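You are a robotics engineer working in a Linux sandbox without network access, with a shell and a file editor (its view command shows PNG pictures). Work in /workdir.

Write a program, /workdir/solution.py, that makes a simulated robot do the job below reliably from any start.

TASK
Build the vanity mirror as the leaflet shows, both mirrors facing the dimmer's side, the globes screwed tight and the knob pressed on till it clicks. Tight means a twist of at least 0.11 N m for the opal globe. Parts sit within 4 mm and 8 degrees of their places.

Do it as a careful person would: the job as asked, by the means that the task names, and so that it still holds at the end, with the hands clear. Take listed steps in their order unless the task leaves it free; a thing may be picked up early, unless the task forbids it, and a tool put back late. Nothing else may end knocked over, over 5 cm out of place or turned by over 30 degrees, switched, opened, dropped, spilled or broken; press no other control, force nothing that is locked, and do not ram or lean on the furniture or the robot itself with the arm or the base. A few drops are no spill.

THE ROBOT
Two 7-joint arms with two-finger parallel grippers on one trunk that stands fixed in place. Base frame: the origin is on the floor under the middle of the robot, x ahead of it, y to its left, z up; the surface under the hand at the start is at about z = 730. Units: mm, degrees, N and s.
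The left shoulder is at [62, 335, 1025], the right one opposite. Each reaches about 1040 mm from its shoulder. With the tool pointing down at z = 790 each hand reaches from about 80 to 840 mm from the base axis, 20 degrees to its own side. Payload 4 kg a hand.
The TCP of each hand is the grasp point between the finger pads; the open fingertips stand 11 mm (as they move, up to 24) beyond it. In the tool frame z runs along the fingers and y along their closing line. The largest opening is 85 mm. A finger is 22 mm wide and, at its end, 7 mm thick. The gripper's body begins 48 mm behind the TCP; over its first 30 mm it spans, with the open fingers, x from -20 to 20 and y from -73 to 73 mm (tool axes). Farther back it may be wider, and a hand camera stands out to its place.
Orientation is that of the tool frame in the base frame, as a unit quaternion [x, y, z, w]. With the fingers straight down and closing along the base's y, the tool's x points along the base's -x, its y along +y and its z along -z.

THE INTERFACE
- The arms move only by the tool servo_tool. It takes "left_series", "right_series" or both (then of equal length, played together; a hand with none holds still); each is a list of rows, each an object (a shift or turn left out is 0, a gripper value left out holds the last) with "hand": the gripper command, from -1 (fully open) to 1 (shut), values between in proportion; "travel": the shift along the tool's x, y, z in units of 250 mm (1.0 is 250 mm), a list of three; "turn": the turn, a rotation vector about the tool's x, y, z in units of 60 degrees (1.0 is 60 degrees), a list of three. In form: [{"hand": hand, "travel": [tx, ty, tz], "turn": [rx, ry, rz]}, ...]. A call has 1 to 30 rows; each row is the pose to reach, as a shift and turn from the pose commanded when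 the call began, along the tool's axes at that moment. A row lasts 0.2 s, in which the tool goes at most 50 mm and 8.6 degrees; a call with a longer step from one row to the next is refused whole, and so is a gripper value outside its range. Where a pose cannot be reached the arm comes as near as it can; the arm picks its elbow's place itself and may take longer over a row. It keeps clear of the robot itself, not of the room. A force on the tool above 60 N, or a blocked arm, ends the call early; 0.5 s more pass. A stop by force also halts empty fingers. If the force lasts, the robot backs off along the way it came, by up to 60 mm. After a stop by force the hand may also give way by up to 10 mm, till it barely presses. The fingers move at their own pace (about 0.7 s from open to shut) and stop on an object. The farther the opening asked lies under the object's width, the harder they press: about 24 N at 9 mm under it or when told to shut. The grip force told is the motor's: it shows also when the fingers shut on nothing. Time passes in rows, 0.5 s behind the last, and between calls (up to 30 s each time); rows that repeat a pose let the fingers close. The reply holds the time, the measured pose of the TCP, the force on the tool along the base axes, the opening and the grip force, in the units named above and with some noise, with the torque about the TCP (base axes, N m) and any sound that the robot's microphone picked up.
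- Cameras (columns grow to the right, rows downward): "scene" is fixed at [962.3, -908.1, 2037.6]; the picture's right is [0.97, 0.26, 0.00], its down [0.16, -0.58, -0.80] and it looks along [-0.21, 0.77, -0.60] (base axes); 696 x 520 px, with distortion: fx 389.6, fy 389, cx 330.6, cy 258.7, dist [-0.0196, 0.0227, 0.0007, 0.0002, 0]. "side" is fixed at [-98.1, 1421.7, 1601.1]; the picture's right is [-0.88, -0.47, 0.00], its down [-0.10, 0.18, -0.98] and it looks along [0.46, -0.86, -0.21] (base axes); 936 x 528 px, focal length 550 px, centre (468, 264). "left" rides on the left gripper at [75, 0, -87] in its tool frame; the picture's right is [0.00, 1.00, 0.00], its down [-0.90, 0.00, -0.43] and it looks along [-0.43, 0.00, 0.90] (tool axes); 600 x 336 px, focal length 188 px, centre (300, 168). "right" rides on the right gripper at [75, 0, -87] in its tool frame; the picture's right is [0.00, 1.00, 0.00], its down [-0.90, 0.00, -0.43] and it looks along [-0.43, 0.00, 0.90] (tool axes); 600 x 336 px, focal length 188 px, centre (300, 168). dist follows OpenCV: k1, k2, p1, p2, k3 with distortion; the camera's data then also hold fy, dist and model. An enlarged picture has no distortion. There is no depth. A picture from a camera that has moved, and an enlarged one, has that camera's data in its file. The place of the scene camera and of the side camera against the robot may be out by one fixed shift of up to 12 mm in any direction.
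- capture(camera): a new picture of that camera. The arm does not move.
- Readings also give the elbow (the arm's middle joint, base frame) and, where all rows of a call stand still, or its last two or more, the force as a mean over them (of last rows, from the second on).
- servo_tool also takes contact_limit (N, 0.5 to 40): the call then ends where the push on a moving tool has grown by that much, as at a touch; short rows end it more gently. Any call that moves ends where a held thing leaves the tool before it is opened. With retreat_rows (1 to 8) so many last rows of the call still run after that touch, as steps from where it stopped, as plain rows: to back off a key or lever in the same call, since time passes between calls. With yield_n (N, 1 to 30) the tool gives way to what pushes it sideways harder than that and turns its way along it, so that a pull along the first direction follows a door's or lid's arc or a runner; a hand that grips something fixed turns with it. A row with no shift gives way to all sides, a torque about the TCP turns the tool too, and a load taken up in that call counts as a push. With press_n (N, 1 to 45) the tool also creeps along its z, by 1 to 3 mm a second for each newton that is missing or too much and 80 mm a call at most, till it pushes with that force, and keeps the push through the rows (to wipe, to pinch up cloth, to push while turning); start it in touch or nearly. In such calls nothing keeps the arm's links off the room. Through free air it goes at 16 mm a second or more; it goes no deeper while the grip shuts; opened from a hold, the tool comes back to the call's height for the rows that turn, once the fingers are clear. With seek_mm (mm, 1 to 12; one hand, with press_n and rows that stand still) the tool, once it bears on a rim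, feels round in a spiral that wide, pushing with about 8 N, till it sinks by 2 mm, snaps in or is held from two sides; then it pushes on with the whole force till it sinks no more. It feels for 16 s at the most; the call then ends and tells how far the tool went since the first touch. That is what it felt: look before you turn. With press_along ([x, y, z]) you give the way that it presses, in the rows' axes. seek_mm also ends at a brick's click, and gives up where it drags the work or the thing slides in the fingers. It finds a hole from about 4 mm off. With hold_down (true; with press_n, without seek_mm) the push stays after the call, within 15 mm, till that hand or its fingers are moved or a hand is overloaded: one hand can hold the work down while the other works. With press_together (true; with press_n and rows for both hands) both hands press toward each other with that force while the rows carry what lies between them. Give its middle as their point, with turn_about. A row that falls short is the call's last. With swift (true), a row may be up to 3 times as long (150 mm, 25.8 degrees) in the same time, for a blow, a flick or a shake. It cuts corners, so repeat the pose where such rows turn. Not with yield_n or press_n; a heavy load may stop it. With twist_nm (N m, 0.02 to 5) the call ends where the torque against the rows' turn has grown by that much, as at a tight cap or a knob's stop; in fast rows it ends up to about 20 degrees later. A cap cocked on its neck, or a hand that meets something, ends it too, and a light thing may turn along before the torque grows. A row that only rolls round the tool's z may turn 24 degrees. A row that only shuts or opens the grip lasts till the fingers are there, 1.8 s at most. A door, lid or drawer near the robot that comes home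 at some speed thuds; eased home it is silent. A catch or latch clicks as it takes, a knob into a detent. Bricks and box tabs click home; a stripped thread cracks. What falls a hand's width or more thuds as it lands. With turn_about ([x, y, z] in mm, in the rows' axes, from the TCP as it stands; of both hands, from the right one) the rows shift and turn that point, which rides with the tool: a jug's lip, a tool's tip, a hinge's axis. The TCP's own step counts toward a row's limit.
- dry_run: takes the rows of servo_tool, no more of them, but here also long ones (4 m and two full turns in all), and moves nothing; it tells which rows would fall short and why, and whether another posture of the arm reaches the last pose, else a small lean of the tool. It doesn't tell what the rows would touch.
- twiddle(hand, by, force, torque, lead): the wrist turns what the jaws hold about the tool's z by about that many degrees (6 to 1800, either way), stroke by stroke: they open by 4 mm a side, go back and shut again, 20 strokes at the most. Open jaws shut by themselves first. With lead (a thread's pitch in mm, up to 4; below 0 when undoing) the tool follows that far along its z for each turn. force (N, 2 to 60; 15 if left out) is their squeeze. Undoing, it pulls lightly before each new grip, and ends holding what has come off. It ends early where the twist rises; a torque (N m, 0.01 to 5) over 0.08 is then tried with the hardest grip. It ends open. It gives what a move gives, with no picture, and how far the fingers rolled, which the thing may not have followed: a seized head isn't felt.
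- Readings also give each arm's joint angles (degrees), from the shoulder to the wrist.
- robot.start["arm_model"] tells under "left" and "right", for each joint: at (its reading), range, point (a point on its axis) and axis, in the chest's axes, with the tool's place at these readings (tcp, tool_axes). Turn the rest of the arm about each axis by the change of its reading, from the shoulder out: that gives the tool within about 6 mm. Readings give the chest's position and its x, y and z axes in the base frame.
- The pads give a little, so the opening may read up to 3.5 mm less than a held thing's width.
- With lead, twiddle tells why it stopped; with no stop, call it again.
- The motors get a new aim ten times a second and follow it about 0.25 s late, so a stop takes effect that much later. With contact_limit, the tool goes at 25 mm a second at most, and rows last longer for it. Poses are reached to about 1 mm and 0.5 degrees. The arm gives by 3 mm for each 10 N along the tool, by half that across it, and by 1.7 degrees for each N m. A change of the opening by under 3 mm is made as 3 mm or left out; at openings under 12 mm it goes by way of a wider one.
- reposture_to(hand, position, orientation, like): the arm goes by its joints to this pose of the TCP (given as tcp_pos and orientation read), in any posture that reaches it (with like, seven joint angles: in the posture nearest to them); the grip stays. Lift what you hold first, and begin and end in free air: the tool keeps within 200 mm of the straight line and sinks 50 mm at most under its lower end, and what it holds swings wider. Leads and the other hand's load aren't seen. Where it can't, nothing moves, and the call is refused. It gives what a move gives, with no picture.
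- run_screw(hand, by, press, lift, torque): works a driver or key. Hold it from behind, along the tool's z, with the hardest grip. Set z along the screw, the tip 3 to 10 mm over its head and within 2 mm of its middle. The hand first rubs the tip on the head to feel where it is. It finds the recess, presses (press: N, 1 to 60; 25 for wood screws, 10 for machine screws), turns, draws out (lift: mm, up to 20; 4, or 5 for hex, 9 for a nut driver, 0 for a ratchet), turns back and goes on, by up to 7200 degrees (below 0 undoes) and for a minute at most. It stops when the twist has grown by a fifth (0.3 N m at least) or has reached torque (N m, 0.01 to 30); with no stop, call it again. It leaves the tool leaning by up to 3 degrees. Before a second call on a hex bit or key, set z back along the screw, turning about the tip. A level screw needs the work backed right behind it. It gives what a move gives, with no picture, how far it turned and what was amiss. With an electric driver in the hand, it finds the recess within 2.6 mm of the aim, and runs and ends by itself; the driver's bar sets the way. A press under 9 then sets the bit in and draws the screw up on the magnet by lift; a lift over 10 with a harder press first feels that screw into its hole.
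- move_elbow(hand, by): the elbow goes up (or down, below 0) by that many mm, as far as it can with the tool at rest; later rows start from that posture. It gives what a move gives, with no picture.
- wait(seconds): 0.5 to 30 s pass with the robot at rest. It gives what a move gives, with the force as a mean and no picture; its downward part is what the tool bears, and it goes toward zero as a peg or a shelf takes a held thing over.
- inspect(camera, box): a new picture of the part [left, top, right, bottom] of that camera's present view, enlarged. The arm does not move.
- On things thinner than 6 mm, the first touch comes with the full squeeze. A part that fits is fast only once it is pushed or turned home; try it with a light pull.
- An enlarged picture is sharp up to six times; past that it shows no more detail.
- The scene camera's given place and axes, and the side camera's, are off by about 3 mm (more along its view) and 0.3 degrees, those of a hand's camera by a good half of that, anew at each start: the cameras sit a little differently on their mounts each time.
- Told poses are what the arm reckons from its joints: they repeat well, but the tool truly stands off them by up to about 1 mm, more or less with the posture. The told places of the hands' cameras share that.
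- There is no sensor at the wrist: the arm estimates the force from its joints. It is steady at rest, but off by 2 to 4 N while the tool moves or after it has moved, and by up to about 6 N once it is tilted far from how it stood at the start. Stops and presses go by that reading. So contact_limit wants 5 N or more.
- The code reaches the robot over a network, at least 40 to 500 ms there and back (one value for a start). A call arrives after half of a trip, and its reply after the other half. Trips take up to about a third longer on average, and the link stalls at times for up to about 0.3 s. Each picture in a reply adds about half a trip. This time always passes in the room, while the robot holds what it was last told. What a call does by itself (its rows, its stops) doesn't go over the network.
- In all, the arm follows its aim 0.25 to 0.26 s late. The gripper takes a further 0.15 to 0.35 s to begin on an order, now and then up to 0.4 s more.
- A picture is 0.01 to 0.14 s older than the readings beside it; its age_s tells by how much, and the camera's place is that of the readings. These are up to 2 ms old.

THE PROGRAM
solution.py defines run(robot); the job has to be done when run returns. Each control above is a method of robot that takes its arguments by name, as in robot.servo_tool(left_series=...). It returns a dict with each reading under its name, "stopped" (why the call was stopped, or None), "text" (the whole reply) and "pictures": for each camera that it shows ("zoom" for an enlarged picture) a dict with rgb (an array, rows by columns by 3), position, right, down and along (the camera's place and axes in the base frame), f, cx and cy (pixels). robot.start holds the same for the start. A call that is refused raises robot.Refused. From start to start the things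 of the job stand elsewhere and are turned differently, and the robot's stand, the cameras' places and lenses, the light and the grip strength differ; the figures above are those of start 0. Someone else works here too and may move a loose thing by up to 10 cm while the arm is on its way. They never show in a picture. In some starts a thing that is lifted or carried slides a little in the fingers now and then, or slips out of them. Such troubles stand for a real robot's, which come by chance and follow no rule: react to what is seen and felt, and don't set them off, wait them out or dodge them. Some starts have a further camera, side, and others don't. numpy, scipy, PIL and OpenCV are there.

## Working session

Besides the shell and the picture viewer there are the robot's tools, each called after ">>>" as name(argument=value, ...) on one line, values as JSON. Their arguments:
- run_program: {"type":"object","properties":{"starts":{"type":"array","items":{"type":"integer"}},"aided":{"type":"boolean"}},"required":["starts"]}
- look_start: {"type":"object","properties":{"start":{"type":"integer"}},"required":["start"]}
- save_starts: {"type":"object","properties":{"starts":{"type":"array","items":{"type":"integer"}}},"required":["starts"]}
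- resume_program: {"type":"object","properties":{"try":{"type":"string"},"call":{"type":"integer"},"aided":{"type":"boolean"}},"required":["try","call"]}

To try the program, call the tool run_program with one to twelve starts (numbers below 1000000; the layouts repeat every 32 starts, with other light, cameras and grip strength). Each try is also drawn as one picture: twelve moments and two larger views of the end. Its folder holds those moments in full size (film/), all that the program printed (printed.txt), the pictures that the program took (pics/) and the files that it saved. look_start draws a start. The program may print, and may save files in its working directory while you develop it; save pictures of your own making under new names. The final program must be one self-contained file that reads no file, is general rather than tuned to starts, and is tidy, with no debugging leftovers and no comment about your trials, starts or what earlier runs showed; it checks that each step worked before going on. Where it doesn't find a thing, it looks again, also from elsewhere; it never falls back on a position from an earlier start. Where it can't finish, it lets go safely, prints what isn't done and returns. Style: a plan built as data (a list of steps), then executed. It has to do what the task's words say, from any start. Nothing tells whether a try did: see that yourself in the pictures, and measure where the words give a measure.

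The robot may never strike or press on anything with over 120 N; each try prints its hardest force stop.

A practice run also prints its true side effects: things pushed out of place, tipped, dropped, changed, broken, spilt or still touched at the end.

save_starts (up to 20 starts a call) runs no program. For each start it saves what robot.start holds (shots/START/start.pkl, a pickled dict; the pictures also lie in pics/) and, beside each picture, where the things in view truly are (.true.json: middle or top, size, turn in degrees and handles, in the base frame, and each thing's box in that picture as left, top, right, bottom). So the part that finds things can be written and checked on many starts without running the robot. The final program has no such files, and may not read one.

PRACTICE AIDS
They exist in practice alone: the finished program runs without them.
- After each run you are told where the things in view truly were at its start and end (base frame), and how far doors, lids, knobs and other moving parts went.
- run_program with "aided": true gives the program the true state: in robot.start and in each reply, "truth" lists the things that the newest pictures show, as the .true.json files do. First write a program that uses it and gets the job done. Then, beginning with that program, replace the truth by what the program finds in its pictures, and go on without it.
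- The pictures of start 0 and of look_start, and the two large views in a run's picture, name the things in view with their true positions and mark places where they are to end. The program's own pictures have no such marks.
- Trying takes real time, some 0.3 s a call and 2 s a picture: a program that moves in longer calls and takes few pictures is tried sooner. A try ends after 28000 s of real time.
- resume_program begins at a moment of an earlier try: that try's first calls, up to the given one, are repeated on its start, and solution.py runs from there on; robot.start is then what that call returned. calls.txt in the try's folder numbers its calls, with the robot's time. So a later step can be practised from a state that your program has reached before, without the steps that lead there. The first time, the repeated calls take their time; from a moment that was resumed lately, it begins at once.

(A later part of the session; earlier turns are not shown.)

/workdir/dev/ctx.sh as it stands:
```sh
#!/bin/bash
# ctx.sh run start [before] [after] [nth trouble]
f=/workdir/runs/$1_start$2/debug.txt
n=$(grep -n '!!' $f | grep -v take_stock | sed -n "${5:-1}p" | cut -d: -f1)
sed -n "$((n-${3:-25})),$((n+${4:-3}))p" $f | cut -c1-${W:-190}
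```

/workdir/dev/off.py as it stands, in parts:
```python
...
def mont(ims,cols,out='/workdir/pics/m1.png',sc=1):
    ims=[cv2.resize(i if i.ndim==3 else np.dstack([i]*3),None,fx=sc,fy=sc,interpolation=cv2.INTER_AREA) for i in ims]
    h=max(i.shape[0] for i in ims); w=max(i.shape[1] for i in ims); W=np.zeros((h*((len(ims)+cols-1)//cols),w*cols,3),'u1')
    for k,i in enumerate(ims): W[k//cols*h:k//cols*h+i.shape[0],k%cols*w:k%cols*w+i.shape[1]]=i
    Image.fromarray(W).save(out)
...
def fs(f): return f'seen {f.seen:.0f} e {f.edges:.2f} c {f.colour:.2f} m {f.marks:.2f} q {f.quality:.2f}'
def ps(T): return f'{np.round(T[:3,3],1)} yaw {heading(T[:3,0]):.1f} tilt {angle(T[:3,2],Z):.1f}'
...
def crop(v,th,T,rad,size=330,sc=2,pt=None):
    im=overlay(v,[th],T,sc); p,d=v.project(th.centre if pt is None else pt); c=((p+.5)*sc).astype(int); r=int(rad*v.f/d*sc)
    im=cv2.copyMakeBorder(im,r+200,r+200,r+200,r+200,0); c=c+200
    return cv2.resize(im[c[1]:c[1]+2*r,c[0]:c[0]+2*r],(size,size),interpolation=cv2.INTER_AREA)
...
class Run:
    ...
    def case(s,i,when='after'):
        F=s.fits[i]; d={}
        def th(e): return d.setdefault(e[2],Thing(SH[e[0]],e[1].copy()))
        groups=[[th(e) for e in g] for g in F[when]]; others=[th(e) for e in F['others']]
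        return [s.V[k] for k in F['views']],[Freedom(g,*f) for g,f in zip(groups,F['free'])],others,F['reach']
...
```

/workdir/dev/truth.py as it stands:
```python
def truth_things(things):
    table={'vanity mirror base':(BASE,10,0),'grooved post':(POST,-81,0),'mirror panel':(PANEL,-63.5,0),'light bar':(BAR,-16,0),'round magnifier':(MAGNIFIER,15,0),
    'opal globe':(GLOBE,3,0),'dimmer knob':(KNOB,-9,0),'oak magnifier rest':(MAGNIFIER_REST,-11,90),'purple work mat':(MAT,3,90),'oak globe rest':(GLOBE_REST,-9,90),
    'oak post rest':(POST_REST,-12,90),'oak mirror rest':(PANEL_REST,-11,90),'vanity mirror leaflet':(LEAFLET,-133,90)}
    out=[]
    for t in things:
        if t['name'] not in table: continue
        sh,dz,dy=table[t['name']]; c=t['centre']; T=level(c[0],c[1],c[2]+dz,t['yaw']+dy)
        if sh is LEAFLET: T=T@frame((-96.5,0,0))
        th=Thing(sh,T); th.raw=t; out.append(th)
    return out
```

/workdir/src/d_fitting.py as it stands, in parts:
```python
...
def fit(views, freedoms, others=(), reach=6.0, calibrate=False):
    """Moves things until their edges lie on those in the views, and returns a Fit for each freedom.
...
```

```bash
cd /workdir; cat src/k_job.py
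```

```text
# ---------------------------------------------------------------- the work

THREAD_PITCH, TIGHTENING_NM = 2.0, 0.18
TWISTING = Handling(GLOBE, 36.0, [0 * Z], (Y,), (0,), ((0, 14, 0),), ALL_ROUND, stand_off=45)
STROKE = -np.linspace(0, 60, 16)
STROKING = Handling(GLOBE, 36.0, [-3 * Z], (Y,), (15, 22, 30), ((0, 13, 0),), ALL_ROUND, sweep=STROKE[3::3], stand_off=45)
PRESSING = Handling(KNOB, 0.0, [18 * Z], (Y,), (6, 10, 17, 25, 35, 45, 55), ((10, 0, 0),), ALL_ROUND, stand_off=25)
NUDGES = [0 * X] * 2 + [bearing(turn) for turn in (90, 270, 0, 180)] + [1.9 * bearing(turn) for turn in range(30, 390, 60)]


class Job(Watch):
    """Takes parts to their places; whereabouts are the poses where the part in hand would be if it had slipped."""

    whereabouts, troubles = (), 0

    def hosts(self, place):
        return self.world.assembly() if place.host is self.world.base else [place.host] if place.host else []

    def confirm(self, arm, part):
        """Measures the part that the hand is about to take; returns the small motion that this shows."""
        before = part.pose
        result = fit([self.picture(arm, outline(part))], [standing([part], 1.5, 0.2, 0.1, 2)], self.world.things, 3)[0]
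        if result.quality < FAIR_FIT or offset_from(part, before) > 6:
            part.pose = before
            raise Trouble(f"the {part.shape.name} is no longer where it was")
        return part.pose @ inv(before)

    def pick_up(self, part, transfer):
        arm, handling = transfer.arm, HANDLING[part.shape]
        arm.fingers(handling.opening)
        self.go(arm, backed(transfer.tool, handling.stand_off))
        tool = self.confirm(arm, part) @ transfer.tool
        arm.move(backed(tool, handling.stand_off - 10))
        if arm.feel(tool, 8, 5) and apart(arm.pose, tool)[0] > 2:
            raise Trouble(f"the hand met something on its way to the {part.shape.name}")
        self.confirm(arm, part)
        arm.fingers(max(handling.width - 12, 0))
        if abs(arm.opening - handling.width + 1) > 3.5:
            raise Trouble(f"the fingers did not close on the {part.shape.name}")
        arm.load, part.seat, self.whereabouts = part, None, [part.pose]
        arm.in_hand = arm.as_gripped = inv(transfer.grasp)
        arm.move(shifted(arm.aim, Z * 32), 6)
        if self.world.base.is_under(part.centre) and not self.sees_base(self.both_pictures(outline(self.world.base))):
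            arm.feel(shifted(arm.aim, -Z * 32))
            self.let_go(arm)
            raise Trouble(f"the base came up with the {part.shape.name}")

    def sight(self, arm, place):
        """Measures the part in the fingers and what it goes into, in the same pictures."""
        world, part, hosts = self.world, arm.load, self.hosts(place)
        if not arm.holds():
            raise Trouble(f"the {part.shape.name} has slipped from the fingers")
        part.pose = arm.pose @ arm.in_hand
        views = self.both_pictures(np.vstack([outline(part), carried(place.pose, part.shape.corners)]))
        views += [self.picture(arm, outline(*hosts))] if hosts else []
        result, gripped = measure_held(views, arm, world)
        if result.quality < POOR_FIT:
            raise Trouble(f"the {part.shape.name} is not seen well in the fingers")
        world.set_base(world.base.pose)
        if hosts and fit(views, [gripped, standing(hosts, 3, 0.7, 0.1, 1.5)], world.things, 3.5)[1].quality < FAIR_FIT:
            raise Trouble(f"the {hosts[0].shape.name} is no longer where it was")
        arm.in_hand = inv(arm.pose) @ part.pose

    def as_held(self, arm, place):
        """The cost of putting the held part at the place, and the place as the part will be turned in it."""
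        access = Access(Room(self.world, [arm.load]), arm, HANDLING[arm.load.shape], place, inv(arm.in_hand)[None])
        cost, tool = access.best(0)
        return cost, None if tool is None else Place(place.host, place.offset @ inv(place.pose) @ tool @ arm.in_hand, place.depth)

    def lower(self, arm, place, nudge):
        """Lowers the held part just into its place and then all the way; tells whether it got there."""
        part = arm.load
        feet = np.array([-X, X]) * max(part.shape.box[1, 0] - 30, 0)
        arm.move(shifted(place.pose @ inv(arm.in_hand), nudge + Z * (place.depth + 4)), 4)
        for height in [place.depth - 4] * (place.depth > 14) + [-1 if place.depth else -3]:
            touched = arm.feel(shifted(arm.aim, Z * (place.pose[2, 3] + height - (arm.aim @ arm.in_hand)[2, 3])))
            if touched and height > 0:
                return False
            self.sight(arm, place)
            off = carried(part.pose, feet) - carried(shifted(place.pose, Z * max(height, 0)), feet)
            if np.abs(off[:, 2]).max() > (3 if place.depth else 7) or norm(off, axis=1).max() > 8:
                return False
        return True

    def raise_to(self, arm, place, height):
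        arm.move(shifted(arm.aim, Z * max(place.pose[2, 3] + height - (arm.aim @ arm.in_hand)[2, 3], 0)), 6)

    def let_go(self, arm):
        part = arm.load
        part.pose = arm.pose @ arm.in_hand
        arm.load = None
        arm.fingers(HANDLING[part.shape].opening)
        arm.move(backed(arm.aim, HANDLING[part.shape].stand_off), 10)

    def put_down(self, arm, place):
        """Carries the held part to a place and sets it in; where it meets a rim it is lifted and aimed anew."""
        name, place = arm.load.shape.name, self.as_held(arm, place)[1]
        if place is None:
            raise Trouble(f"the {name} cannot be put there as it sits in the fingers")
        self.go(arm, shifted(place.pose @ inv(arm.in_hand), Z * (place.depth + 35)))
        self.sight(arm, place)
        height, self.whereabouts = place.depth + 35, [place.pose]
        for nudge in NUDGES:
            if self.as_held(arm, place)[1] is None:
                raise Trouble(f"the {name} has slid too far in the fingers")
            arm.follow(arm.line(shifted(place.pose @ inv(arm.in_hand), Z * height), 8))
            height = place.depth + 8
            arm.move(shifted(place.pose @ inv(arm.in_hand), Z * height), 8)
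            self.sight(arm, place)
            if self.lower(arm, place, place.pose[:3, :3] @ nudge * HANDLING[arm.load.shape].slack):
                return self.let_go(arm)
            self.raise_to(arm, place, height + 4)
            self.sight(arm, place)
        raise Trouble(f"the {name} did not go in")

    def set_aside(self, arm):
        """Puts the held part down in its rest or on a free spot of the mat."""
        stops = [(penalty + self.as_held(arm, stop)[0], stop) for penalty, stop in Planner(self.world, [arm], arm.load).stops]
        if not stops:
            raise Trouble(f"there is no place to put the {arm.load.shape.name} down")
        self.put_down(arm, min(stops, key=lambda entry: entry[0])[1])

    def sits_at(self, part, seat, views):
        """Measures a part against the base; tells whether it is at the seat, the right way round."""
        world = self.world
        world.set_base(world.base.pose)
        part.pose = world.base.pose @ seat

        def resting():
            return Freedom([part], (2, 2, 2, 1, 1, 0.3), np.eye(3), part.pose[:3, 3])

        best_fit(views, part, lookalikes(part.shape, part.pose), resting, world.things, 4, 0.15)
        others = standing([thing for thing in world.assembly() if thing is not part], 1, 0.5, 0.1, 0.5)
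        quality = fit(views, [resting(), others], world.things, 3)[0].quality
        distance, turn = apart(part.pose, world.base.pose @ seat)
        return quality > FAIR_FIT and distance < 3.5 and turn < 7

    def check_seat(self, part, seat):
        """Takes a part as built in if it is seen at its seat, at once or from closer by."""
        world = self.world
        seat = min(seat @ HANDLING[part.shape].symmetries, key=lambda pose: apart(world.base.pose @ pose, part.pose)[1])
        views = self.both_pictures(outline(part, *world.all(BAR) * (part.shape is GLOBE) or [world.base]))
        views += [self.front_view(part)] if part.shape in (PANEL, MAGNIFIER) else []
        if not self.sits_at(part, seat, views):
            part.pose = world.base.pose @ seat
            if not self.sits_at(part, seat, views + self.close_views(part)):
                raise Trouble(f"the {part.shape.name} is not seen at its place")
        part.seat = seat

    def seated(self, seat):
        """The part that is built in at or just over a seat, if any."""
        return next((thing for thing in self.world.assembly()[1:] if apart(thing.seat, seat)[0] < 8), None)

    def make_room(self, part):
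        """Takes a loose neighbour away from a part that no hand gets at."""
        loose = [thing for thing in self.world.things if thing.shape in HANDLING and thing.seat is None and thing is not part]
        for other in sorted(loose, key=lambda thing: norm(thing.centre - part.centre)):
            if norm(other.centre - part.centre) < 140:
                self.locate(other)
                transfer = Planner(self.world, self.arms, other, self.troubles).away_from(part.centre)
                if transfer.arm:
                    self.pick_up(other, transfer)
                    return self.put_down(transfer.arm, transfer.place)
        raise Trouble(f"no grasp takes the {part.shape.name} to its place")

    def build_in(self, shape, seat, depth):
        """Takes a loose part of the shape to its seat on the base."""
        world = self.world
        if self.seated(seat):
            return
        place = Place(world.base, seat, depth)
        self.locate_base()
        loose = [thing for thing in world.all(shape) if thing.seat is None]
        if not loose:
            loose = [Thing(shape, world.mat.pose)]
            self.search(loose[0])
        part = min(loose, key=lambda thing: norm(thing.pose[:3, 3] - place.pose[:3, 3]))
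        if len(loose) > 1 and norm(part.pose[:3, 3] - place.pose[:3, 3]) > 30:
            part = min(loose, key=lambda thing: Planner(world, self.arms, thing, self.troubles).plan(place).cost)
        for _ in range(6):
            self.locate(part)
            if norm(part.centre - carried(place.pose, shape.centre)) < 3.5:
                with suppress(Trouble):
                    return self.check_seat(part, seat)
            transfer = Planner(world, self.arms, part, self.troubles).plan(place)
            if transfer.arm is None:
                self.make_room(part)
                continue
            self.pick_up(part, transfer)
            self.put_down(transfer.arm, transfer.place)
            if transfer.place is place:
                return self.check_seat(part, seat)
        raise Trouble(f"the {shape.name} got no nearer to its place")

    def reach_for(self, part, *handlings):
        """Brings a hand to stand off from a built-in part, by the first handling that gets at it.

        Returns the arm, the tool's pose at the part and that handling.
        """
        place, room = Place(None, part.pose), Room(self.world, [part])
        for handling in handlings:
            choices = [(access.best(index)[0] + penalty, arm, access.best(index)[1]) for arm in self.arms
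                       for access in [Access(room, arm, handling, place, handling.grasps)]
                       for index, penalty in enumerate(handling.penalties)]
            _, arm, tool = min(choices, key=lambda choice: choice[0])
            if tool is not None:
                break
        else:
            raise Trouble(f"no hand gets at the {part.shape.name}")
        grasp = inv(part.pose) @ tool
        arm.fingers(handling.opening)
        self.go(arm, backed(tool, handling.stand_off))
        if not self.sees_base(self.both_pictures(outline(*self.world.assembly()))):
            self.locate_base()
            raise Trouble("the base was not where it had been")
        return arm, part.pose @ grasp, handling

    @staticmethod
    def twist_upright(arm):
        """Screws a globe in by rolling the wrist; tells whether the torque was reached."""
        for _ in range(4):
            reply = arm.twiddle(720, lead=THREAD_PITCH, torque=TIGHTENING_NM, force=15)
            if "torque asked for" in str(reply["stopped"]) + reply["text"]:
                return True
        return False

    @staticmethod
    def twist_leaning(arm, globe, tool):
        """Screws a far globe in by swinging a leaning hand round it; the whole arm's torque reading is coarse,
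        so it counts as tight only when it resists three strokes in a row."""
        stroke = [globe.pose @ level(0, 0, 0, yaw) @ inv(globe.pose) @ tool for yaw in STROKE]
        stalls = 0
        for _ in range(30):
            arm.fingers(STROKING.width - 12)
            stopped = arm.send(stroke[1:], twist_nm=0.3)["stopped"]
            twist = arm.reading("wrist_torque")[2]
            arm.fingers(STROKING.opening - 4)
            stalls = stalls + 1 if stopped or twist - arm.reading("wrist_torque")[2] > 0.22 else 0
            if stalls == 3:
                return True
            reached = np.argmin([apart(pose, arm.pose)[1] for pose in stroke])
            arm.follow(stroke[reached::-1] + stroke[:1])
        return False

    def screw_tight(self, seat):
        globe = self.seated(seat)
        arm, tool, handling = self.reach_for(globe, TWISTING, STROKING)
        arm.move(backed(tool, 35), 12)
        if arm.feel(tool, 8, 5) and apart(arm.pose, tool)[0] > 2:
            raise Trouble("the hand met something on its way to the globe")
        tight = self.twist_upright(arm) if handling is TWISTING else self.twist_leaning(arm, globe, tool)
        arm.fingers(handling.opening + 6)
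        arm.move(backed(arm.aim, handling.stand_off), 10)
        self.check_seat(globe, seat)
        if not tight:
            raise Trouble("the globe did not get tight")

    def press_home(self, seat):
        knob = self.seated(seat)
        arm, tool, _ = self.reach_for(knob, PRESSING)
        arm.fingers(0.0)
        heard = len(self.link.sounds)
        arm.move(shifted(tool, Z * 12), 10)
        arm.feel(shifted(tool, -Z * 4))
        arm.press_down(25)
        arm.move(backed(arm.aim, 25), 10)
        arm.move(backed(tool, PRESSING.stand_off), 10)
        knob.clicked |= any("snap" in sound or "click" in sound for sound in self.link.sounds[heard:])
        if not knob.clicked:
            raise Trouble("the knob did not click")
        self.check_seat(knob, seat)

    def look_over(self):
        """Checks the finished work from the dimmer's side."""
        world = self.world
        front = heading(world.base.pose[:3, 1])
        views = [self.look(outline(*world.assembly()), 360, (45, 55, 65), front + side * np.array([20, 40, 60, 80]), world.base)
                 for side in (1, -1)]
        if not self.sees_base(views):
            raise Trouble("the base is no longer where it was")
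        for part in world.assembly()[1:]:
            if not self.sits_at(part, part.seat, views):
                self.check_seat(part, part.seat)

    def clear_hands(self):
        for arm in self.arms:
            self.park(arm)

    def recover(self):
        """Leaves both hands empty and clear of the work."""
        for arm in sorted(self.arms, key=lambda arm: arm.load is not None):
            arm.forget_aim()
            if arm.load is None:
                self.back_off(arm)
            elif arm.holds():
                with suppress(Trouble):
                    arm.rise(arm.aim[2, 3] + np.clip(1000 - arm.aim[2, 3], 40, 160))
                self.locate_base()
                self.set_aside(arm)
            else:
                part, arm.load = arm.load, None
                self.back_off(arm)
                part.pose, *elsewhere = self.whereabouts
                self.locate(part, *elsewhere)

    def give_up(self):
        """Puts down what is held, if need be right where it is, and takes the hands away."""
        with suppress(Trouble, Fatal):
            self.recover()
        for arm in self.arms:
            with suppress(Trouble):
                if arm.load:
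                    arm.feel(shifted(arm.aim, Z * (TABLE_Z - arm.aim[2, 3])), 6, 5)
                    self.let_go(arm)
                self.park(arm)

    def back_off(self, arm):
        if Room(self.world).round_hand(arm.pose, arm.opening) < 15:
            arm.fingers(min(arm.opening + 15, Arm.FULL_OPENING) if arm.reading("grasp_force") > 3 else arm.asked)
            arm.feel(backed(arm.aim, 55), 12, 5)


# ---------------------------------------------------------------- the plan

@dataclass
class Step:
    title: str
    action: object
    arguments: tuple = ()


def make_plan():
    """The leaflet's steps; seats are poses in the base's frame, each with the depth that the part goes in."""
    knob = level(55, -30, 0)
    plan = [Step("find the parts", Job.take_stock),
            Step("measure the base", Job.calibrate),
            Step("stand the first post in the base", Job.build_in, (POST, level(-100, 22, -22, 0), 22)),
            Step("stand the second post in the base", Job.build_in, (POST, level(100, 22, -22, 180), 22)),
            Step("slide the mirror panel between the posts", Job.build_in, (PANEL, level(0, 22, 0), 128)),
            Step("lay the light bar on the posts", Job.build_in, (BAR, level(0, 22, 128), 12))]
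    for number, x in enumerate(LAMP_PLACES, 1):
        plan += [Step(f"set globe {number} in its socket", Job.build_in, (GLOBE, level(x, 22, 189), 6)),
                 Step(f"screw globe {number} tight", Job.screw_tight, (level(x, 22, 183),))]
    return plan + [Step("stand the magnifier in the base", Job.build_in, (MAGNIFIER, level(-55, -30, 40), 16)),
                   Step("set the knob on its shaft", Job.build_in, (KNOB, shifted(knob, 2 * Z), 9)),
                   Step("press the knob on till it clicks", Job.press_home, (knob,)),
                   Step("look the work over", Job.look_over),
                   Step("take the hands away", Job.clear_hands)]


def perform(job, step, tries=5):
    """Carries a step out, clearing up and beginning it anew after each trouble."""
    for job.troubles in range(tries):
        try:
            if job.troubles:
                job.recover()
            return step.action(job, *step.arguments)
        except Trouble as trouble:
            print(f"{step.title}: {trouble}")
    raise Fatal(f"could not {step.title}")


def run(robot):
    job, pending = Job(robot), make_plan()
    try:
        while pending:
            perform(job, pending[0])
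            pending.pop(0)
    except Fatal as reason:
        job.give_up()
        print(f"Stopped: {reason}. Not done: " + "; ".join(step.title for step in pending))
    else:
        print("The vanity mirror is built.")
```

```bash
cd /workdir; cat src/j_watch.py; sed -n 1,200p dev/off.py
```

```text
# ---------------------------------------------------------------- keeping track of the things

GOOD_FIT, FAIR_FIT, POOR_FIT = 0.55, 0.4, 0.3


def outline(*things):
    return np.vstack([carried(thing.pose, thing.shape.corners) for thing in things])


def offset_from(part, pose):
    """How far the farthest corner of the part is from where it would be at the pose."""
    return norm(outline(part) - carried(pose, part.shape.corners), axis=1).max()


def turned(thing, turns):
    """The thing's pose turned about the middle of its main piece by each of the rotation vectors."""
    pivot = carried(thing.pose, thing.shape.solids[0].centre)
    return [motion(np.array([0, 0, 0, *turn]), np.eye(3), pivot) @ thing.pose for turn in turns]


def settled(thing, world):
    """The poses near the present one in which the thing rests squarely, in its rest or on the floor."""
    poses, lies = [], ALL_LIES[thing.shape]
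    for lie in [lie for lie in lies if world.has_under(lie.rest, thing.centre)] or [lie for lie in lies if not lie.rest]:
        turns = [pose[:3, :3] @ rotation(lie.turn).T for pose in lookalikes(thing.shape, levelled(thing))]
        turn = max(turns, key=lambda matrix: round(matrix[2, 2], 3))
        if angle(turn[:, 2], Z) < 25:
            pose = lie.pose(0, 0, world.floor(thing.centre), heading(turn[:, 0]))
            poses.append(shifted(pose, (thing.centre - carried(pose, thing.shape.centre)) * (1, 1, 0)))
    return poses


def rolled(globe):
    """The globe's pose, and the ways that it could lie or stand with its ball at the same place."""
    turns = [np.eye(3)] + [rotation(Z * yaw) @ rotation(Y * 70) for yaw in range(0, 360, 30)]
    return [globe.pose] + [frame(globe.pose[:3, 3], turn) for turn in turns]


def sunk(shape, pose):
    return carried(pose, shape.skin)[:, 2].min() < TABLE_Z - 5


def measure(views, thing, world):
    """Fits a thing as resting squarely, unless it fits clearly better askew or at another height."""
    shape, squarely = thing.shape, settled(thing, world)

    def freely(poses):
        return best_fit(views, thing, poses, lambda: standing([thing], 8, 5, 6, 12), world.things, 8)

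    if shape is GLOBE:
        freely([thing.pose])
        freely([pose for pose in rolled(thing) if not sunk(shape, pose)] or [thing.pose])
    turns = [0 * Z, 15 * Z, -15 * Z]
    turns += [tilt * levelled(thing)[:3, 1] for tilt in (-20, 20, 40) if shape in (GLOBE, KNOB)]
    askew = freely(lookalikes(shape, *turned(thing, turns)))
    askew_pose = thing.pose
    squarely += settled(thing, world)
    if squarely:
        square = best_fit(views, thing, lookalikes(shape, *squarely), lambda: standing([thing], 6, 0.4, 0.1, 8), world.things, 6)
        if square.merit > askew.merit - 0.06 or shape is BASE:
            return square
    thing.pose = askew_pose
    return Fit() if sunk(shape, askew_pose) else askew


def measure_held(views, arm, world):
    """Fits the part in the fingers, where it may have slid along the pads or turned between them."""
    part, play = arm.load, np.array(HANDLING[arm.load.shape].play)
    gripped = arm.pose @ arm.as_gripped
    point = min(HANDLING[part.shape].points, key=lambda point: norm(carried(arm.as_gripped, point)))
    axes, pivot = arm.pose[:3, :3], carried(gripped, point)
    moved = arm.pose @ arm.in_hand @ inv(gripped)
    change = np.concatenate([(carried(moved, pivot) - pivot) @ axes, rotation_vector(moved[:3, :3]) @ axes]) * (play > 1)

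    def freedom():
        return Freedom([part], play, axes, carried(part.pose, point))

    def slid(slides, turns):
        return [motion(change + (-slide * axes[2, 0], 0, -slide * axes[2, 2], 0, turn, 0), axes, pivot) @ gripped
                for slide in slides for turn in turns]

    starts = slid((0, 6, -6), (0,)) + slid((0,), (5, -5))
    result = best_fit(views, part, starts, freedom, world.things, 3.5, 0.08)
    if result.quality < GOOD_FIT or offset_from(part, starts[0]) > 4:
        starts = [part.pose] + slid((-8, 0, 8, 16), (0, 9, -9, 20, -20, 35, -35))
        result = best_fit(views, part, starts, freedom, world.things, 5, 0.08)
    return result, freedom()


class Watch(Crew):
    """Finds the things, and finds them again when they are no longer where they were."""

    def __init__(self, robot):
        super().__init__(robot)
        self.surveys, self.survey_views = 0, []

    def survey(self):
        """Pictures of the mat and the table round it; each survey takes them from other places than the last."""
        world = self.world
        elevations = ((83, 70, 60), (65, 75, 55))[self.surveys % 2]
        azimuths = ((0,), (30, 330, 150, 210), (60, 300, 120, 240))[self.surveys % 3]
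        self.surveys += 1
        world.mat = world.mat or Chart([self.look(rectangle(300, 300, MAT_Z, 490, y), 430, elevations, azimuths)
                                        for y in (360, 30, -300)]).mat()
        spots = world.mat.centre + block((0,), (-420, -210, 0, 210, 420), (0,))[:, None] + block((-140, 10, 160), (0,), (18,))
        self.survey_views = [self.look(spot + rectangle(155, 250, 0), 430, elevations, azimuths) for spot in np.vstack(spots)]
        return Chart(self.survey_views)

    def take_stock(self):
        world, chart = self.world, self.survey()
        world.mat = chart.mat()
        on_mat = carried(world.mat.pose, rectangle(140, 420, 0))[:, :2]
        for thing in chart.find(world, (BASE, LEAFLET, BAR, PANEL), USUAL_LIES):
            if thing.shape is PANEL:
                world.things.append(Thing(PANEL_REST, level(*thing.pose[:2, 3], MAT_Z, heading(thing.pose[:3, 1]))))
        chart.find(world, (POST_REST, GLOBE_REST, MAGNIFIER_REST), USUAL_LIES, (on_mat.min(axis=0), on_mat.max(axis=0)))
        chart.find(world, (POST, GLOBE, MAGNIFIER, KNOB), USUAL_LIES)
        absent = [shape.name for shape in STOCK if world.missing(shape)]
        if absent and self.surveys < 2 or world.missing(BASE) or world.missing(LEAFLET):
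            raise Trouble("not found: " + ", ".join(absent))
        world.base = world.all(BASE)[0]

    def calibrate(self):
        """Finds how the cameras sit on the hands, from views of the base from all sides."""
        world, base, views = self.world, self.world.base, []
        for arm, (azimuth, elevation) in itertools.product(self.arms, ((0, 80), (90, 55), (180, 80), (270, 55))):
            for _, pose in itertools.islice(viewpoints(world, [arm], outline(base), 280, (elevation, 68, 45),
                                                       (azimuth, azimuth - 30, azimuth + 30), base), 1):
                self.go(arm, pose)
                views.append(self.picture(arm, outline(base)))
        world.set_base(base.pose)
        if best_fit(views, base, lookalikes(BASE, base.pose), lambda: standing([base], 8, 2, LEVEL), world.things, 7).quality < FAIR_FIT:
            self.search(base)
            raise Trouble("the base was not where it had been")
        world.set_base(base.pose)
        rests = world.all(GLOBE_REST) + world.all(MAGNIFIER_REST) + world.all(POST_REST)
        fit(views + self.survey_views, [standing([base], 8, 0.5, LEVEL)] + [standing([rest], 8, 4, LEVEL) for rest in rests],
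            world.things, 5, calibrate=True)
        for thing in [world.mat] + [thing for thing in world.things if thing not in (base, *rests)]:
            result = fit(self.survey_views, [standing([thing], 4, 3, 3 if thing.shape in HANDLING else LEVEL, 5)], world.things, 4)[0]
            if thing.shape in HANDLING and result.quality < 0.5:
                self.locate(thing)

    def close_views(self, thing):
        """Pictures of a thing from above and from its broad side."""
        distance = 170 + 0.7 * thing.shape.radius
        views = [self.look(outline(thing), distance, (80, 65, 55), subject=thing)]
        if thing.shape is GLOBE and thing.seat is None:
            best_fit(views, thing, rolled(thing), lambda: standing([thing], 8, 3, 2, 12), self.world.things, 8)
        azimuths = [heading(levelled(thing)[:3, 1]) + turn for turn in (0, 30, 150, 180, 210, 330)]
        return views + [self.look(outline(thing), distance, (50, 60, 40), azimuths, subject=thing)]

    def examine(self, thing):
        """Measures a thing from close by; tells whether it is there."""
        return measure(self.close_views(thing), thing, self.world).quality > GOOD_FIT

    def search(self, thing):
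        """Looks for a thing that has left its place: close by from two sides, then all over the table."""
        world, shape, spot = self.world, thing.shape, thing.centre
        members = world.assembly() if thing is world.base else [thing]
        world.things = [other for other in world.things if other not in members]
        try:
            for attempt in range(4):
                if attempt < 2:
                    near = rectangle(150, 150, MAT_Z + 15, *spot[:2])
                    chart = Chart([self.look(near, 430, (83, 70, 60), range(azimuth, azimuth + 360, 180))
                                   for azimuth in (45 * attempt, 45 * attempt + 90)])
                else:
                    chart = self.survey()
                for floor in (MAT_Z, world.base.pose[2, 3]):
                    for found in chart.find(world, [shape], ALL_LIES, floor=floor):
                        there = self.examine(found)
                        world.things.remove(found)
                        if there:
                            thing.pose = found.pose
                            return
        finally:
            world.things += members
            world.set_base(world.base.pose)
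        raise Fatal(f"the {shape.name} was not found")

    def locate(self, thing, *elsewhere):
        """Finds a thing where it is thought to be, at one of the other poses or by a search."""
        for pose in (before := thing.pose, *elsewhere):
            thing.pose = pose
            if self.examine(thing):
                return
        thing.pose = before
        self.search(thing)

    def sees_base(self, views):
        """Measures the base with all that is built in; tells whether it is about where it was."""
        world = self.world
        world.set_base(world.base.pose)
        before = world.base.pose
        if fit(views, [standing(world.assembly(), 3, 0.5, 0.1, 2)], world.things, 5)[0].quality > GOOD_FIT:
            return True
        world.set_base(before)
        return False

    def locate_base(self):
        points = outline(*self.world.assembly())
        if not (self.sees_base(self.both_pictures(points))
                or self.sees_base([self.look(points, 330, (65, 55, 75), subject=self.world.base)])):
            self.search(self.world.base)

    def front_view(self, part, turns=(0, 25, -25, 50, -50, 180, 205, 155)):
        """A picture of a part and the base from the dimmer's side or, failing that, from behind."""
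        base = self.world.base
        return self.look(outline(part, base), 320, (50, 40, 60), [heading(base.pose[:3, 1]) + turn for turn in turns], part)
import pickle,glob,time,sys,types,json
exec(''.join(open(f).read() for f in sorted(glob.glob('/workdir/src/*.py')))+open('/workdir/dev/truth.py').read())
from PIL import Image
class FakeArm:
    def __init__(s,side): s.name=side; s.error=np.eye(4); s.arm=side!='scene'; s.play=(2,2,2.5,.2,.2,.2) if s.arm else (10,10,10,.35,.35,.35)
def mkview(d,arms):
    v=View.__new__(View); v.source=arms[d['side']]
    if 'tool' in d: d=dict(d,told=d['tool']@d['on_tool'],robot=[(d['tool'],[block(*b.T)*(1,k,1) for b in hand_boxes(d['opening'])[:5] for k in(1,-1)])])
    for k in ('told','robot','rgb','f','middle'): setattr(v,k,d[k])
    if v.rgb.ndim<3: v.rgb=cv2.imdecode(v.rgb,1)
    v.tag=d.get('tag'); v.thing=d.get('thing'); return v
def load(start):
    f=sorted(glob.glob(f'/workdir/runs/0[01]0_start{start}/data.pkl')+glob.glob(f'/workdir/runs/00*_start{start}/data.pkl'))[-1]
    log,tr=pickle.load(open(f,'rb')); arms={s:FakeArm(s) for s in('left','right')}
    return [mkview(d,arms) for d in log],truth_things(tr),arms
STARTS=[1,2,3,5,6,7,8,9,10,15]
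def mont(ims,cols,out='/workdir/pics/m1.png',sc=1):
    ims=[cv2.resize(i if i.ndim==3 else np.dstack([i]*3),None,fx=sc,fy=sc,interpolation=cv2.INTER_AREA) for i in ims]
    h=max(i.shape[0] for i in ims); w=max(i.shape[1] for i in ims); W=np.zeros((h*((len(ims)+cols-1)//cols),w*cols,3),'u1')
    for k,i in enumerate(ims): W[k//cols*h:k//cols*h+i.shape[0],k%cols*w:k%cols*w+i.shape[1]]=i
    Image.fromarray(W).save(out)
def overlay(v,things,others=(),sc=1):
    im=cv2.resize(v.rgb,None,fx=sc,fy=sc,interpolation=cv2.INTER_CUBIC)
    for th in things:
        t=Tracing(v,th,others)
        if len(t.points)==0: continue
        for p in t.project(v.camera)[0]: cv2.circle(im,tuple(np.round(((p+.5)*sc-.5)*4).astype(int)),3,(0,255,0),-1,cv2.LINE_AA,2)
    return im
def fs(f): return f'seen {f.seen:.0f} e {f.edges:.2f} c {f.colour:.2f} m {f.marks:.2f} q {f.quality:.2f}'
def ps(T): return f'{np.round(T[:3,3],1)} yaw {heading(T[:3,0]):.1f} tilt {angle(T[:3,2],Z):.1f}'
def calib(V,T):
    b=[t for t in T if t.shape is BASE][0]; p0=b.pose.copy()
    f=fit([v for v in V if v.tag=='calib'],[standing([b],10,1.5,LEVEL,5)],T,5,True)[0]
    return b,p0,f
def crop(v,th,T,rad,size=330,sc=2,pt=None):
    im=overlay(v,[th],T,sc); p,d=v.project(th.centre if pt is None else pt); c=((p+.5)*sc).astype(int); r=int(rad*v.f/d*sc)
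    im=cv2.copyMakeBorder(im,r+200,r+200,r+200,r+200,0); c=c+200
    return cv2.resize(im[c[1]:c[1]+2*r,c[0]:c[0]+2*r],(size,size),interpolation=cv2.INTER_AREA)
def toneim(v):
    t=v.tones; cols=dict(white=(255,255,255),brass=(255,255,0),oak=(110,60,20),pink=(255,0,0),purple=(0,0,160))
    im=np.zeros(v.rgb.shape,np.float32)
    for k in ('purple','oak','white','pink','brass'):
        im=im*(1-t[k][...,None])+t[k][...,None]*cols[k]
    return im.astype('u1')
SH={s.name:s for s in (BASE,POST,PANEL,BAR,GLOBE,MAGNIFIER,KNOB,MAT,LEAFLET,POST_REST,PANEL_REST,GLOBE_REST,MAGNIFIER_REST)}
class Run:
    def __init__(s,pat):
        s.dir=sorted(glob.glob(f'/workdir/runs/{pat}'))[-1]
        s.raw,s.fits=pickle.load(open(s.dir+'/data.pkl','rb')); s.arms={k:FakeArm(k) for k in('left','right','scene')}
        s.V=[mkview(d,s.arms) for d in s.raw]
        for v,d in zip(s.V,s.raw): v.truth=d['truth']
        for k,m in s.fits[-1]['mounts'].items(): s.arms[k].error=m
    def case(s,i,when='after'):
        F=s.fits[i]; d={}
        def th(e): return d.setdefault(e[2],Thing(SH[e[0]],e[1].copy()))
        groups=[[th(e) for e in g] for g in F[when]]; others=[th(e) for e in F['others']]
        return [s.V[k] for k in F['views']],[Freedom(g,*f) for g,f in zip(groups,F['free'])],others,F['reach']
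    def show(s,i,sc=1):
        V,Fr,O,_=s.case(i); th=[t for f in Fr for t in f.things]
        return [overlay(v,th,O+[t for t in th if t not in O],sc) for v in V]
```

```bash
cd /workdir; cat dev/debug.py; W=200 dev/ctx.sh 021 0 14 2 1
```

```text
# ================= DEV ONLY =================
import pickle as _pk, time as _tm, traceback as _tb, os as _os
_LOG=open('debug.txt','w'); _JL=open('joints.txt','w'); _VIEWS=[]; _FITS=[]; _J=[None]; _TRUTH=[None]
def _p(*a):
    t=_J[0].link.readings.get('time_s',0) if _J[0] else 0
    print(f'{t:.0f}',*a,file=_LOG,flush=True)
def _v(v,n=1): return ','.join(f'{x:.{n}f}' for x in v)
def _ps(T): return f'{_v(T[:3,3])} y{heading(T[:3,0]):.1f} t{angle(T[:3,2],Z):.1f}'
def _fs(f): return f's{f.seen:.0f} e{f.edges:.2f} m{f.marks:.2f} q{f.quality:.2f}'
_NAMES={'vanity mirror base':BASE,'grooved post':POST,'mirror panel':PANEL,'light bar':BAR,'round magnifier':MAGNIFIER,'opal globe':GLOBE,'dimmer knob':KNOB,
 'oak magnifier rest':MAGNIFIER_REST,'oak globe rest':GLOBE_REST,'oak post rest':POST_REST,'oak mirror rest':PANEL_REST,'vanity mirror leaflet':LEAFLET,'purple work mat':MAT}
def _terr(th):
    if not _TRUTH[0]: return ''
    c=[t for t in _TRUTH[0] if _NAMES.get(t['name']) is th.shape]
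    if not c: return ''
    t=min(c,key=lambda t:norm(th.centre-t['centre']))
    return f"T {_v(th.centre-t['centre'])} y{t['yaw']:.0f} t{t['tilt']}"
_call0=Link.call
def _call(self,control,**a):
    r0=self.readings; r=_call0(self,control,**a); self.n=getattr(self,'n',0)+1
    if 'left_tcp_pos' in r and _J[0]:
        for arm in _J[0].arms:
            k=arm.side+'_joint angles'; e=arm.side+'_elbow'; m=arm.posture(arm.pose)
            if r[k]!=r0[k] and max(abs(np.array(r[k])-r0[k]))>.5: _JL.write(f"{self.n} {control} {arm.side} {r[k]} model {m[0]:.0f} {m[1]:.0f} {m[2]:.0f} eoff {norm(r[e]-m[3]):.0f} {_ps(arm.pose)}\n"); _JL.flush()
            if r[k][5]*r0[k][5]<0: _p('  FLIP',self.n,control,arm.side,r0[k],r[k])
    if r.get('truth'): _TRUTH[0]=r['truth'] if isinstance(r['truth'],list) else r['truth']['things']
    o={k:v for k,v in a.items() if not k.endswith(('series','along'))}
    if control!='inspect' and (r.get('stopped') or r.get('heard') or control in('twiddle','reposture_to') or 'press_n' in a):
        side='left' if 'left_series' in a or a.get('hand')=='left' else 'right'
        _p(f'  call {self.n}',control,o,'stop:',str(r.get('stopped'))[:75],'heard:',r.get('heard'),'pos',r.get(side+'_tcp_pos'),'F',r.get(side+'_contact_force'),'w',r.get(side+'_gripper_width'),
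           {k:v for k,v in r.items() if not k.startswith(('left','right','chest','stopped')) and k not in('text','pictures','truth','stopped','heard','time_s')})
    return r
Link.call=_call
_view0=View.__init__
def _view(self,picture,source,robot):
    _view0(self,picture,source,robot); self.k=len(_VIEWS)
    _VIEWS.append(dict(side=source.name,told=self.told,robot=robot,rgb=self.rgb,f=self.f,middle=self.middle,truth=_TRUTH[0],n=source.link.n))
View.__init__=_view
_fit0=fit; _DEPTH=[0]
def _state(things): return [(t.shape.name,t.pose.copy(),id(t)) for t in things]
def fit(views,freedoms,others=(),reach=6.0,calibrate=False):
    before=[_state(f.things) for f in freedoms]
    r=_fit0(views,freedoms,others,reach,calibrate)
    _FITS.append(dict(views=[v.k for v in views],before=before,after=[_state(f.things) for f in freedoms],others=_state(others),reach=reach,
        free=[(f.spreads,f.axes,f.pivot) for f in freedoms],mounts={c.name:c.error for c in [a.camera for a in _J[0].arms]}))
    if not _DEPTH[0]:
        for f,x,b in zip(freedoms,r,before):
            t=f.things[0]; d=apart(b[0][1],t.pose)
            _p(f'    fit#{len(_FITS)-1} v{views[0].k if views else 0}+{len(views)}',t.shape.name,_fs(x),_ps(t.pose),f'mv {d[0]:.1f}/{d[1]:.1f}',_terr(t))
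    return r
_best0=best_fit
def best_fit(views,thing,poses,freedom,others,reach,doubt=0.0):
    _DEPTH[0]+=1; p0=poses[0]
    try: r=_best0(views,thing,poses,freedom,others,reach,doubt)
    finally: _DEPTH[0]-=1
    d=apart(p0,thing.pose)
    _p(f'    best#{len(_FITS)-len(poses)}+{len(poses)} v{views[0].k if views else 0}+{len(views)}',thing.shape.name,_fs(r),_ps(thing.pose),f'mv {d[0]:.1f}/{d[1]:.1f}',_terr(thing))
    return r
_find0=Chart.find
def _find(self,world,shapes,*a,**k):
    _DEPTH[0]+=1
    try: r=_find0(self,world,shapes,*a,**k)
    finally: _DEPTH[0]-=1
    _p('    find',[s.name for s in shapes],[(t.shape.name,_ps(t.pose),round(t.rating,2),_terr(t)) for t in r]); return r
Chart.find=_find
_plan0=Planner.plan
def _plan(self,place):
    t0=_tm.process_time(); r=_plan0(self,place)
    _p('  plan',self.part.shape.name,np.round(self.part.centre),f'cost {r.cost:.1f} cpu {_tm.process_time()-t0:.1f}',*([r.arm.side,'direct' if r.place is place else 'STOP '+_ps(r.place.pose),
       'lean',round(angle(r.tool[:3,2],-Z)),'tilt',round(angle(r.grasp[:3,2],-Z))] if r.arm else []))
    return r
Planner.plan=_plan
def _wrap(cls,name):
    f0=getattr(cls,name)
    def f(self,*a,**k):
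        _J[0]=self
        _p(f'{name} (call {getattr(self.link,"n",0)})',*[x.shape.name if isinstance(x,Thing) else x.name if isinstance(x,Shape) else x.side if isinstance(x,Arm) else '' for x in a])
        try: return f0(self,*a,**k)
        except (Trouble,Fatal) as e: _p(f'!! {name}:',type(e).__name__,e); raise
    setattr(cls,name,f)
for _n in ('take_stock','calibrate','examine','search','locate_base','pick_up','sight','lower','let_go','put_down','check_seat','build_in','screw_tight','press_home','recover','set_aside','look_over','front_view','close_views'):
    if hasattr(Job,_n): _wrap(Job,_n)
_run0=run
def run(robot):
    import builtins
    t0=_tm.time(); tr=robot.start.get('truth'); _TRUTH[0]=tr if isinstance(tr,list) or tr is None else tr['things']
    try: _run0(robot)
    except Exception: _tb.print_exc(file=_LOG); print(_tb.format_exc()[-600:])
    _LOG.flush()
    for v in _VIEWS: v['rgb']=cv2.imencode('.png',v['rgb'])[1]
    _pk.dump((_VIEWS,_FITS),open('data.pkl','wb'))
    print(f'real {_tm.time()-t0:.0f} cpu {_tm.process_time():.0f} views {len(_VIEWS)}')
_send0=Arm.send
def _send(self,poses,**o):
    j0=self.reading('joint angles'); r=_send0(self,poses,**o); d=apart(poses[-1],self.pose)
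    if not r['stopped'] and 'press_n' not in o and (d[0]>5 or d[1]>3):
        _p(f'  SHORT {self.side} call {self.link.n} {d[0]:.0f}/{d[1]:.0f} goal {_ps(poses[-1])} j0 {j0} j {self.reading("joint angles")} model',[np.round(x,0) for x in self.posture(poses[-1])[:4]],'elbow',self.reading('elbow'),r['text'][:300].replace('\n',' '))
    return r
Arm.send=_send
1237     best#826+1 v230+2 globe s270 e0.90 m0.89 q0.74 544.9,55.5,949.7 y80.3 t0.2 mv 0.8/0.2 T 1.9,0.5,0.6 y-92 t0
1237     fit#827 v230+2 globe s269 e0.89 m0.89 q0.74 544.8,55.5,949.5 y80.3 t0.3 mv 0.2/0.1 T 1.8,0.6,0.4 y-92 t0
1237     fit#827 v230+2 base s7241 e0.86 m0.76 q0.77 512.5,30.4,766.2 y5.4 t0.2 mv 0.2/0.2 T 1.5,0.3,0.7 y5 t0
1237     best#828+4 v230+2 post s270 e0.97 m0.50 q0.93 609.9,61.9,744.0 y5.3 t0.2 mv 0.3/180.0 T 0.6,0.9,-0.0 y-175 t0
1237     fit#832 v230+2 post s270 e0.97 m0.50 q0.93 609.8,62.2,744.0 y5.3 t0.2 mv 0.3/0.0 T 0.6,1.1,-0.0 y-175 t0
1237     fit#832 v230+2 base s7158 e0.87 m0.81 q0.76 512.5,30.3,766.2 y5.3 t0.2 mv 0.2/0.2 T 1.5,0.3,0.7 y5 t0
1237 check_seat (call 554) post 
1237     best#833+4 v232+2 post s464 e0.94 m0.50 q0.90 610.0,62.1,744.0 y5.3 t0.2 mv 0.5/180.0 T 0.7,0.8,0.0 y-175 t0
1237     fit#837 v232+2 post s464 e0.95 m0.50 q0.91 610.0,62.4,744.0 y5.3 t0.2 mv 0.3/0.0 T 0.8,1.2,0.0 y-175 t0
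1237     fit#837 v232+2 base s5906 e0.87 m0.84 q0.79 512.5,30.3,766.1 y5.4 t0.1 mv 0.1/0.1 T 1.5,0.3,0.6 y5 t0
1237 close_views (call 556) post
1251     best#838+4 v232+4 post s657 e0.96 m0.50 q0.93 609.9,62.1,744.0 y5.4 t0.2 mv 0.5/180.0 T 0.7,0.9,0.0 y-175 t0
1251     fit#842 v232+4 post s663 e0.97 m0.50 q0.94 609.8,62.5,744.0 y5.3 t0.2 mv 0.4/0.0 T 0.7,1.3,0.0 y-175 t0
1251     fit#842 v232+4 base s7437 e0.87 m0.88 q0.80 512.4,30.4,766.2 y5.4 t0.1 mv 0.2/0.1 T 1.4,0.4,0.7 y5 t0
1251 !! check_seat: Trouble the post is not seen at its place
1251 !! look_over: Trouble the post is not seen at its place
1251 recover (call 561)
```

```bash
cd /workdir; sed -n '/^class Fit/,/^class Freedom/p;/^def best_fit/,$p' src/d_fitting.py | head -70; cat > /tmp/a.py <<'E'
from off import *
R=Run('021_start0')
for i in (838,839,840,841):
    V,F,O,reach=R.case(i,'before'); r=fit(V,F,O,reach)[0]; print(i,fs(r),r.merit,ps(F[0].things[0].pose))
V,F,O,reach=R.case(839,'after'); th=F[0].things[0]
mont([crop(v,th,O,100,400,2) for v in V],4)
E
export PYTHONPATH=$PYTHONPATH:/workdir/dev; python /tmp/a.py; W=200 dev/ctx.sh 021 11 30 25 1 | cut -c1-190
```

```text
class Fit:
    """How well a model lies on the pictures; all but seen (mm of edge) are shares."""
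    seen: float = 0.0
    edges: float = 0.0
    colour: float = 0.0
    marks: float = 0.0

    @property
    def quality(self):
        return self.edges * (0.6 + 0.4 * self.colour) * min(self.seen / 50, 1.0)

    @property
    def merit(self):
        return self.quality + 0.5 * self.marks


@dataclass
class Freedom:
def best_fit(views, thing, poses, freedom, others, reach, doubt=0.0):
    """Fits a thing from each of the poses and keeps the best result; it has to beat the first by the doubt."""
    results = []
    for pose in poses:
        thing.pose = pose
        result = fit(views, [freedom()], others, reach)[0]
        results.append((result.merit - doubt * bool(results), result, thing.pose))
    _, result, thing.pose = max(results, key=lambda entry: entry[0])
    return result
838 seen 885 e 0.82 c 0.94 m 0.38 q 0.80 0.9906235600090685 [610.   61.8 744. ] yaw -174.6 tilt 0.1
839 seen 1066 e 0.72 c 0.91 m 0.04 q 0.70 0.7161547506773132 [609.8  62.2 744. ] yaw -84.6 tilt 0.3
840 seen 657 e 0.96 c 0.94 m 0.50 q 0.93 1.1845271396820929 [609.9  62.1 744. ] yaw 5.4 tilt 0.2
841 seen 970 e 0.85 c 0.91 m 0.26 q 0.82 0.9515543993013 [609.9  62.3 743.5] yaw 95.4 tilt 0.2
604 screw_tight (call 341) 
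612     fit#629 v142+2 base s3631 e0.78 m0.75 q0.67 470.9,84.3,766.1 y82.4 t0.1 mv 0.7/0.1 T -0.1,-0.7,0.6 y82 t0
677   call 348 twiddle {'hand': 'left', 'by': 720, 'lead': 2.0, 'torque': 0.18, 'force': 15} stop: None heard: None pos [443.8, 53.7, 961.5] F [-0.3, -1.4, -0.5] w 51.7 {'fingers rolled': 72
719   call 349 twiddle {'hand': 'left', 'by': 720, 'lead': 2.0, 'torque': 0.18, 'force': 15} stop: the twist at the wrist rose to the torque asked for heard: None pos [444.6, 53.6, 960.3] F 
721 check_seat (call 351) globe 
721     best#630+1 v144+2 globe s236 e0.70 m0.36 q0.61 444.9,53.3,948.6 y52.4 t0.1 mv 0.9/0.1 T -0.1,0.3,-0.4 y29 t0
721     fit#631 v144+2 globe s236 e0.71 m0.35 q0.62 445.0,53.0,949.2 y52.4 t0.2 mv 0.6/0.1 T 0.0,0.0,0.1 y29 t0
721     fit#631 v144+2 base s2622 e0.80 m0.70 q0.68 471.2,84.7,766.1 y82.6 t0.2 mv 0.5/0.2 T 0.2,-0.4,0.6 y82 t0
721 build_in (call 353) globe  
721 locate_base (call 353)
721     fit#632 v146+2 base s3705 e0.79 m0.70 q0.67 471.3,84.8,766.1 y82.5 t0.2 mv 0.2/0.2 T 0.3,-0.2,0.6 y82 t0
721   plan globe [ 724. -255.  745.] cost 25.9 cpu 0.3 right direct lean 1 tilt 70
721   plan globe [ 512. -246.  751.] cost 114.6 cpu 1.2 right direct lean 19 tilt 54
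721 examine (call 355) globe
721 close_views (call 355) globe
733     best#633+14 v148+1 globe s162 e0.92 m0.76 q0.91 725.0,-247.3,748.1 y84.0 t69.6 mv 0.5/1.2 T -0.9,0.2,1.3 y-164 t71
744     best#647+1 v148+2 globe s325 e0.90 m0.79 q0.85 725.1,-247.1,748.0 y86.5 t70.2 mv 0.3/1.1 T -0.7,0.4,1.3 y-164 t71
744     best#648+13 v148+2 globe s325 e0.90 m0.79 q0.86 725.1,-247.1,748.0 y90.4 t70.2 mv 0.0/1.3 T -0.7,0.4,1.2 y-164 t71
744     best#661+6 v148+2 globe s325 e0.90 m0.78 q0.86 725.1,-247.1,748.0 y93.0 t70.3 mv 0.0/0.9 T -0.7,0.4,1.2 y-164 t71
744     best#667+2 v148+2 globe s326 e0.90 m0.81 q0.86 725.1,-247.1,748.0 y83.7 t70.5 mv 0.2/0.1 T -0.7,0.4,1.3 y-164 t71
744   plan globe [ 724. -255.  745.] cost 25.8 cpu 0.3 right direct lean 0 tilt 70
744 pick_up (call 365) globe 
755     fit#669 v150+1 globe s163 e0.94 m0.80 q0.92 725.6,-247.6,748.0 y83.4 t70.5 mv 0.7/0.3 T -0.3,-0.1,1.3 y-164 t71
759     fit#670 v151+1 globe s160 e0.94 m0.87 q0.86 725.5,-247.9,748.0 y83.4 t70.5 mv 0.3/0.0 T -0.4,-0.4,1.3 y-164 t71
762 put_down (call 374) right 
772 sight (call 377) right 
772     best#671+5 v152+3 globe s332 e0.83 m0.86 q0.57 456.1,122.1,995.6 y-37.1 t5.7 mv 2.0/5.7 T 1.7,-0.6,-0.4 y104 t7
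772     best#676+29 v152+3 globe s333 e0.83 m0.87 q0.57 456.5,122.0,995.7 y-37.1 t6.1 mv 0.4/0.8 T 2.1,-0.8,-0.3 y104 t7
772     fit#705 v152+3 globe s332 e0.83 m0.87 q0.57 456.2,122.2,995.6 y-37.1 t6.1 mv 0.3/0.3 T 1.9,-0.6,-0.4 y104 t7
772     fit#705 v152+3 base s3627 e0.77 m0.75 q0.67 471.3,85.2,766.2 y82.5 t0.2 mv 0.4/0.2 T 0.2,0.2,0.7 y82 t0
772 !! put_down: Trouble the globe has slid too far in the fingers
772 !! build_in: Trouble the globe has slid too far in the fingers
772 recover (call 380)
776 locate_base (call 381)
776     fit#706 v155+2 base s3553 e0.78 m0.74 q0.71 471.6,85.5,766.2 y82.5 t0.2 mv 0.5/0.2 T 0.7,0.4,0.7 y82 t0
776 set_aside (call 383) right
776 put_down (call 383) right 
787 sight (call 386) right 
787     best#707+5 v157+2 globe s257 e0.90 m0.85 q0.80 571.2,12.9,791.1 y91.5 t70.6 mv 1.9/0.5 T 0.3,0.4,0.5 y-156 t70
790 sight (call 390) right 
790     best#712+5 v159+2 globe s254 e0.89 m0.80 q0.76 570.6,13.8,762.3 y90.4 t70.7 mv 0.5/0.5 T -0.3,0.3,1.7 y-157 t70
790 lower (call 392) right  
793 sight (call 394) right 
793     best#717+5 v161+2 globe s254 e0.91 m0.88 q0.75 570.9,13.9,753.9 y89.7 t71.4 mv 0.3/0.7 T -0.1,0.3,1.3 y-158 t71
793 let_go (call 396) right
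797 build_in (call 398) globe  
797 locate_base (call 398)
797     fit#722 v163+2 base s3446 e0.76 m0.68 q0.69 471.9,85.2,766.2 y82.5 t0.2 mv 0.5/0.2 T 0.9,0.2,0.7 y82 t0
797   plan globe [571.   6. 751.] cost 14.9 cpu 0.4 left direct lean 21 tilt 50
797   plan globe [ 512. -246.  751.] cost 114.7 cpu 1.3 right direct lean 19 tilt 54
797 examine (call 400) globe
797 close_views (call 400) globe
802     best#723+14 v165+1 globe s163 e0.95 m0.83 q0.92 570.0,14.3,754.3 y90.9 t71.1 mv 1.0/1.1 T 0.2,0.7,1.7 y-160 t71
806     best#737+1 v165+2 globe s329 e0.95 m0.88 q0.90 570.3,14.4,753.7 y96.3 t70.5 mv 0.7/1.9 T 0.4,0.8,1.0 y-160 t71
806     best#738+13 v165+2 globe s328 e0.95 m0.88 q0.90 570.2,14.4,753.6 y96.2 t70.4 mv 0.0/0.1 T 0.4,0.8,0.9 y-160 t71
806     best#751+6 v165+2 globe s328 e0.95 m0.88 q0.90 570.2,14.4,753.6 y98.8 t70.4 mv 0.0/0.9 T 0.4,0.8,0.9 y-160 t71
```

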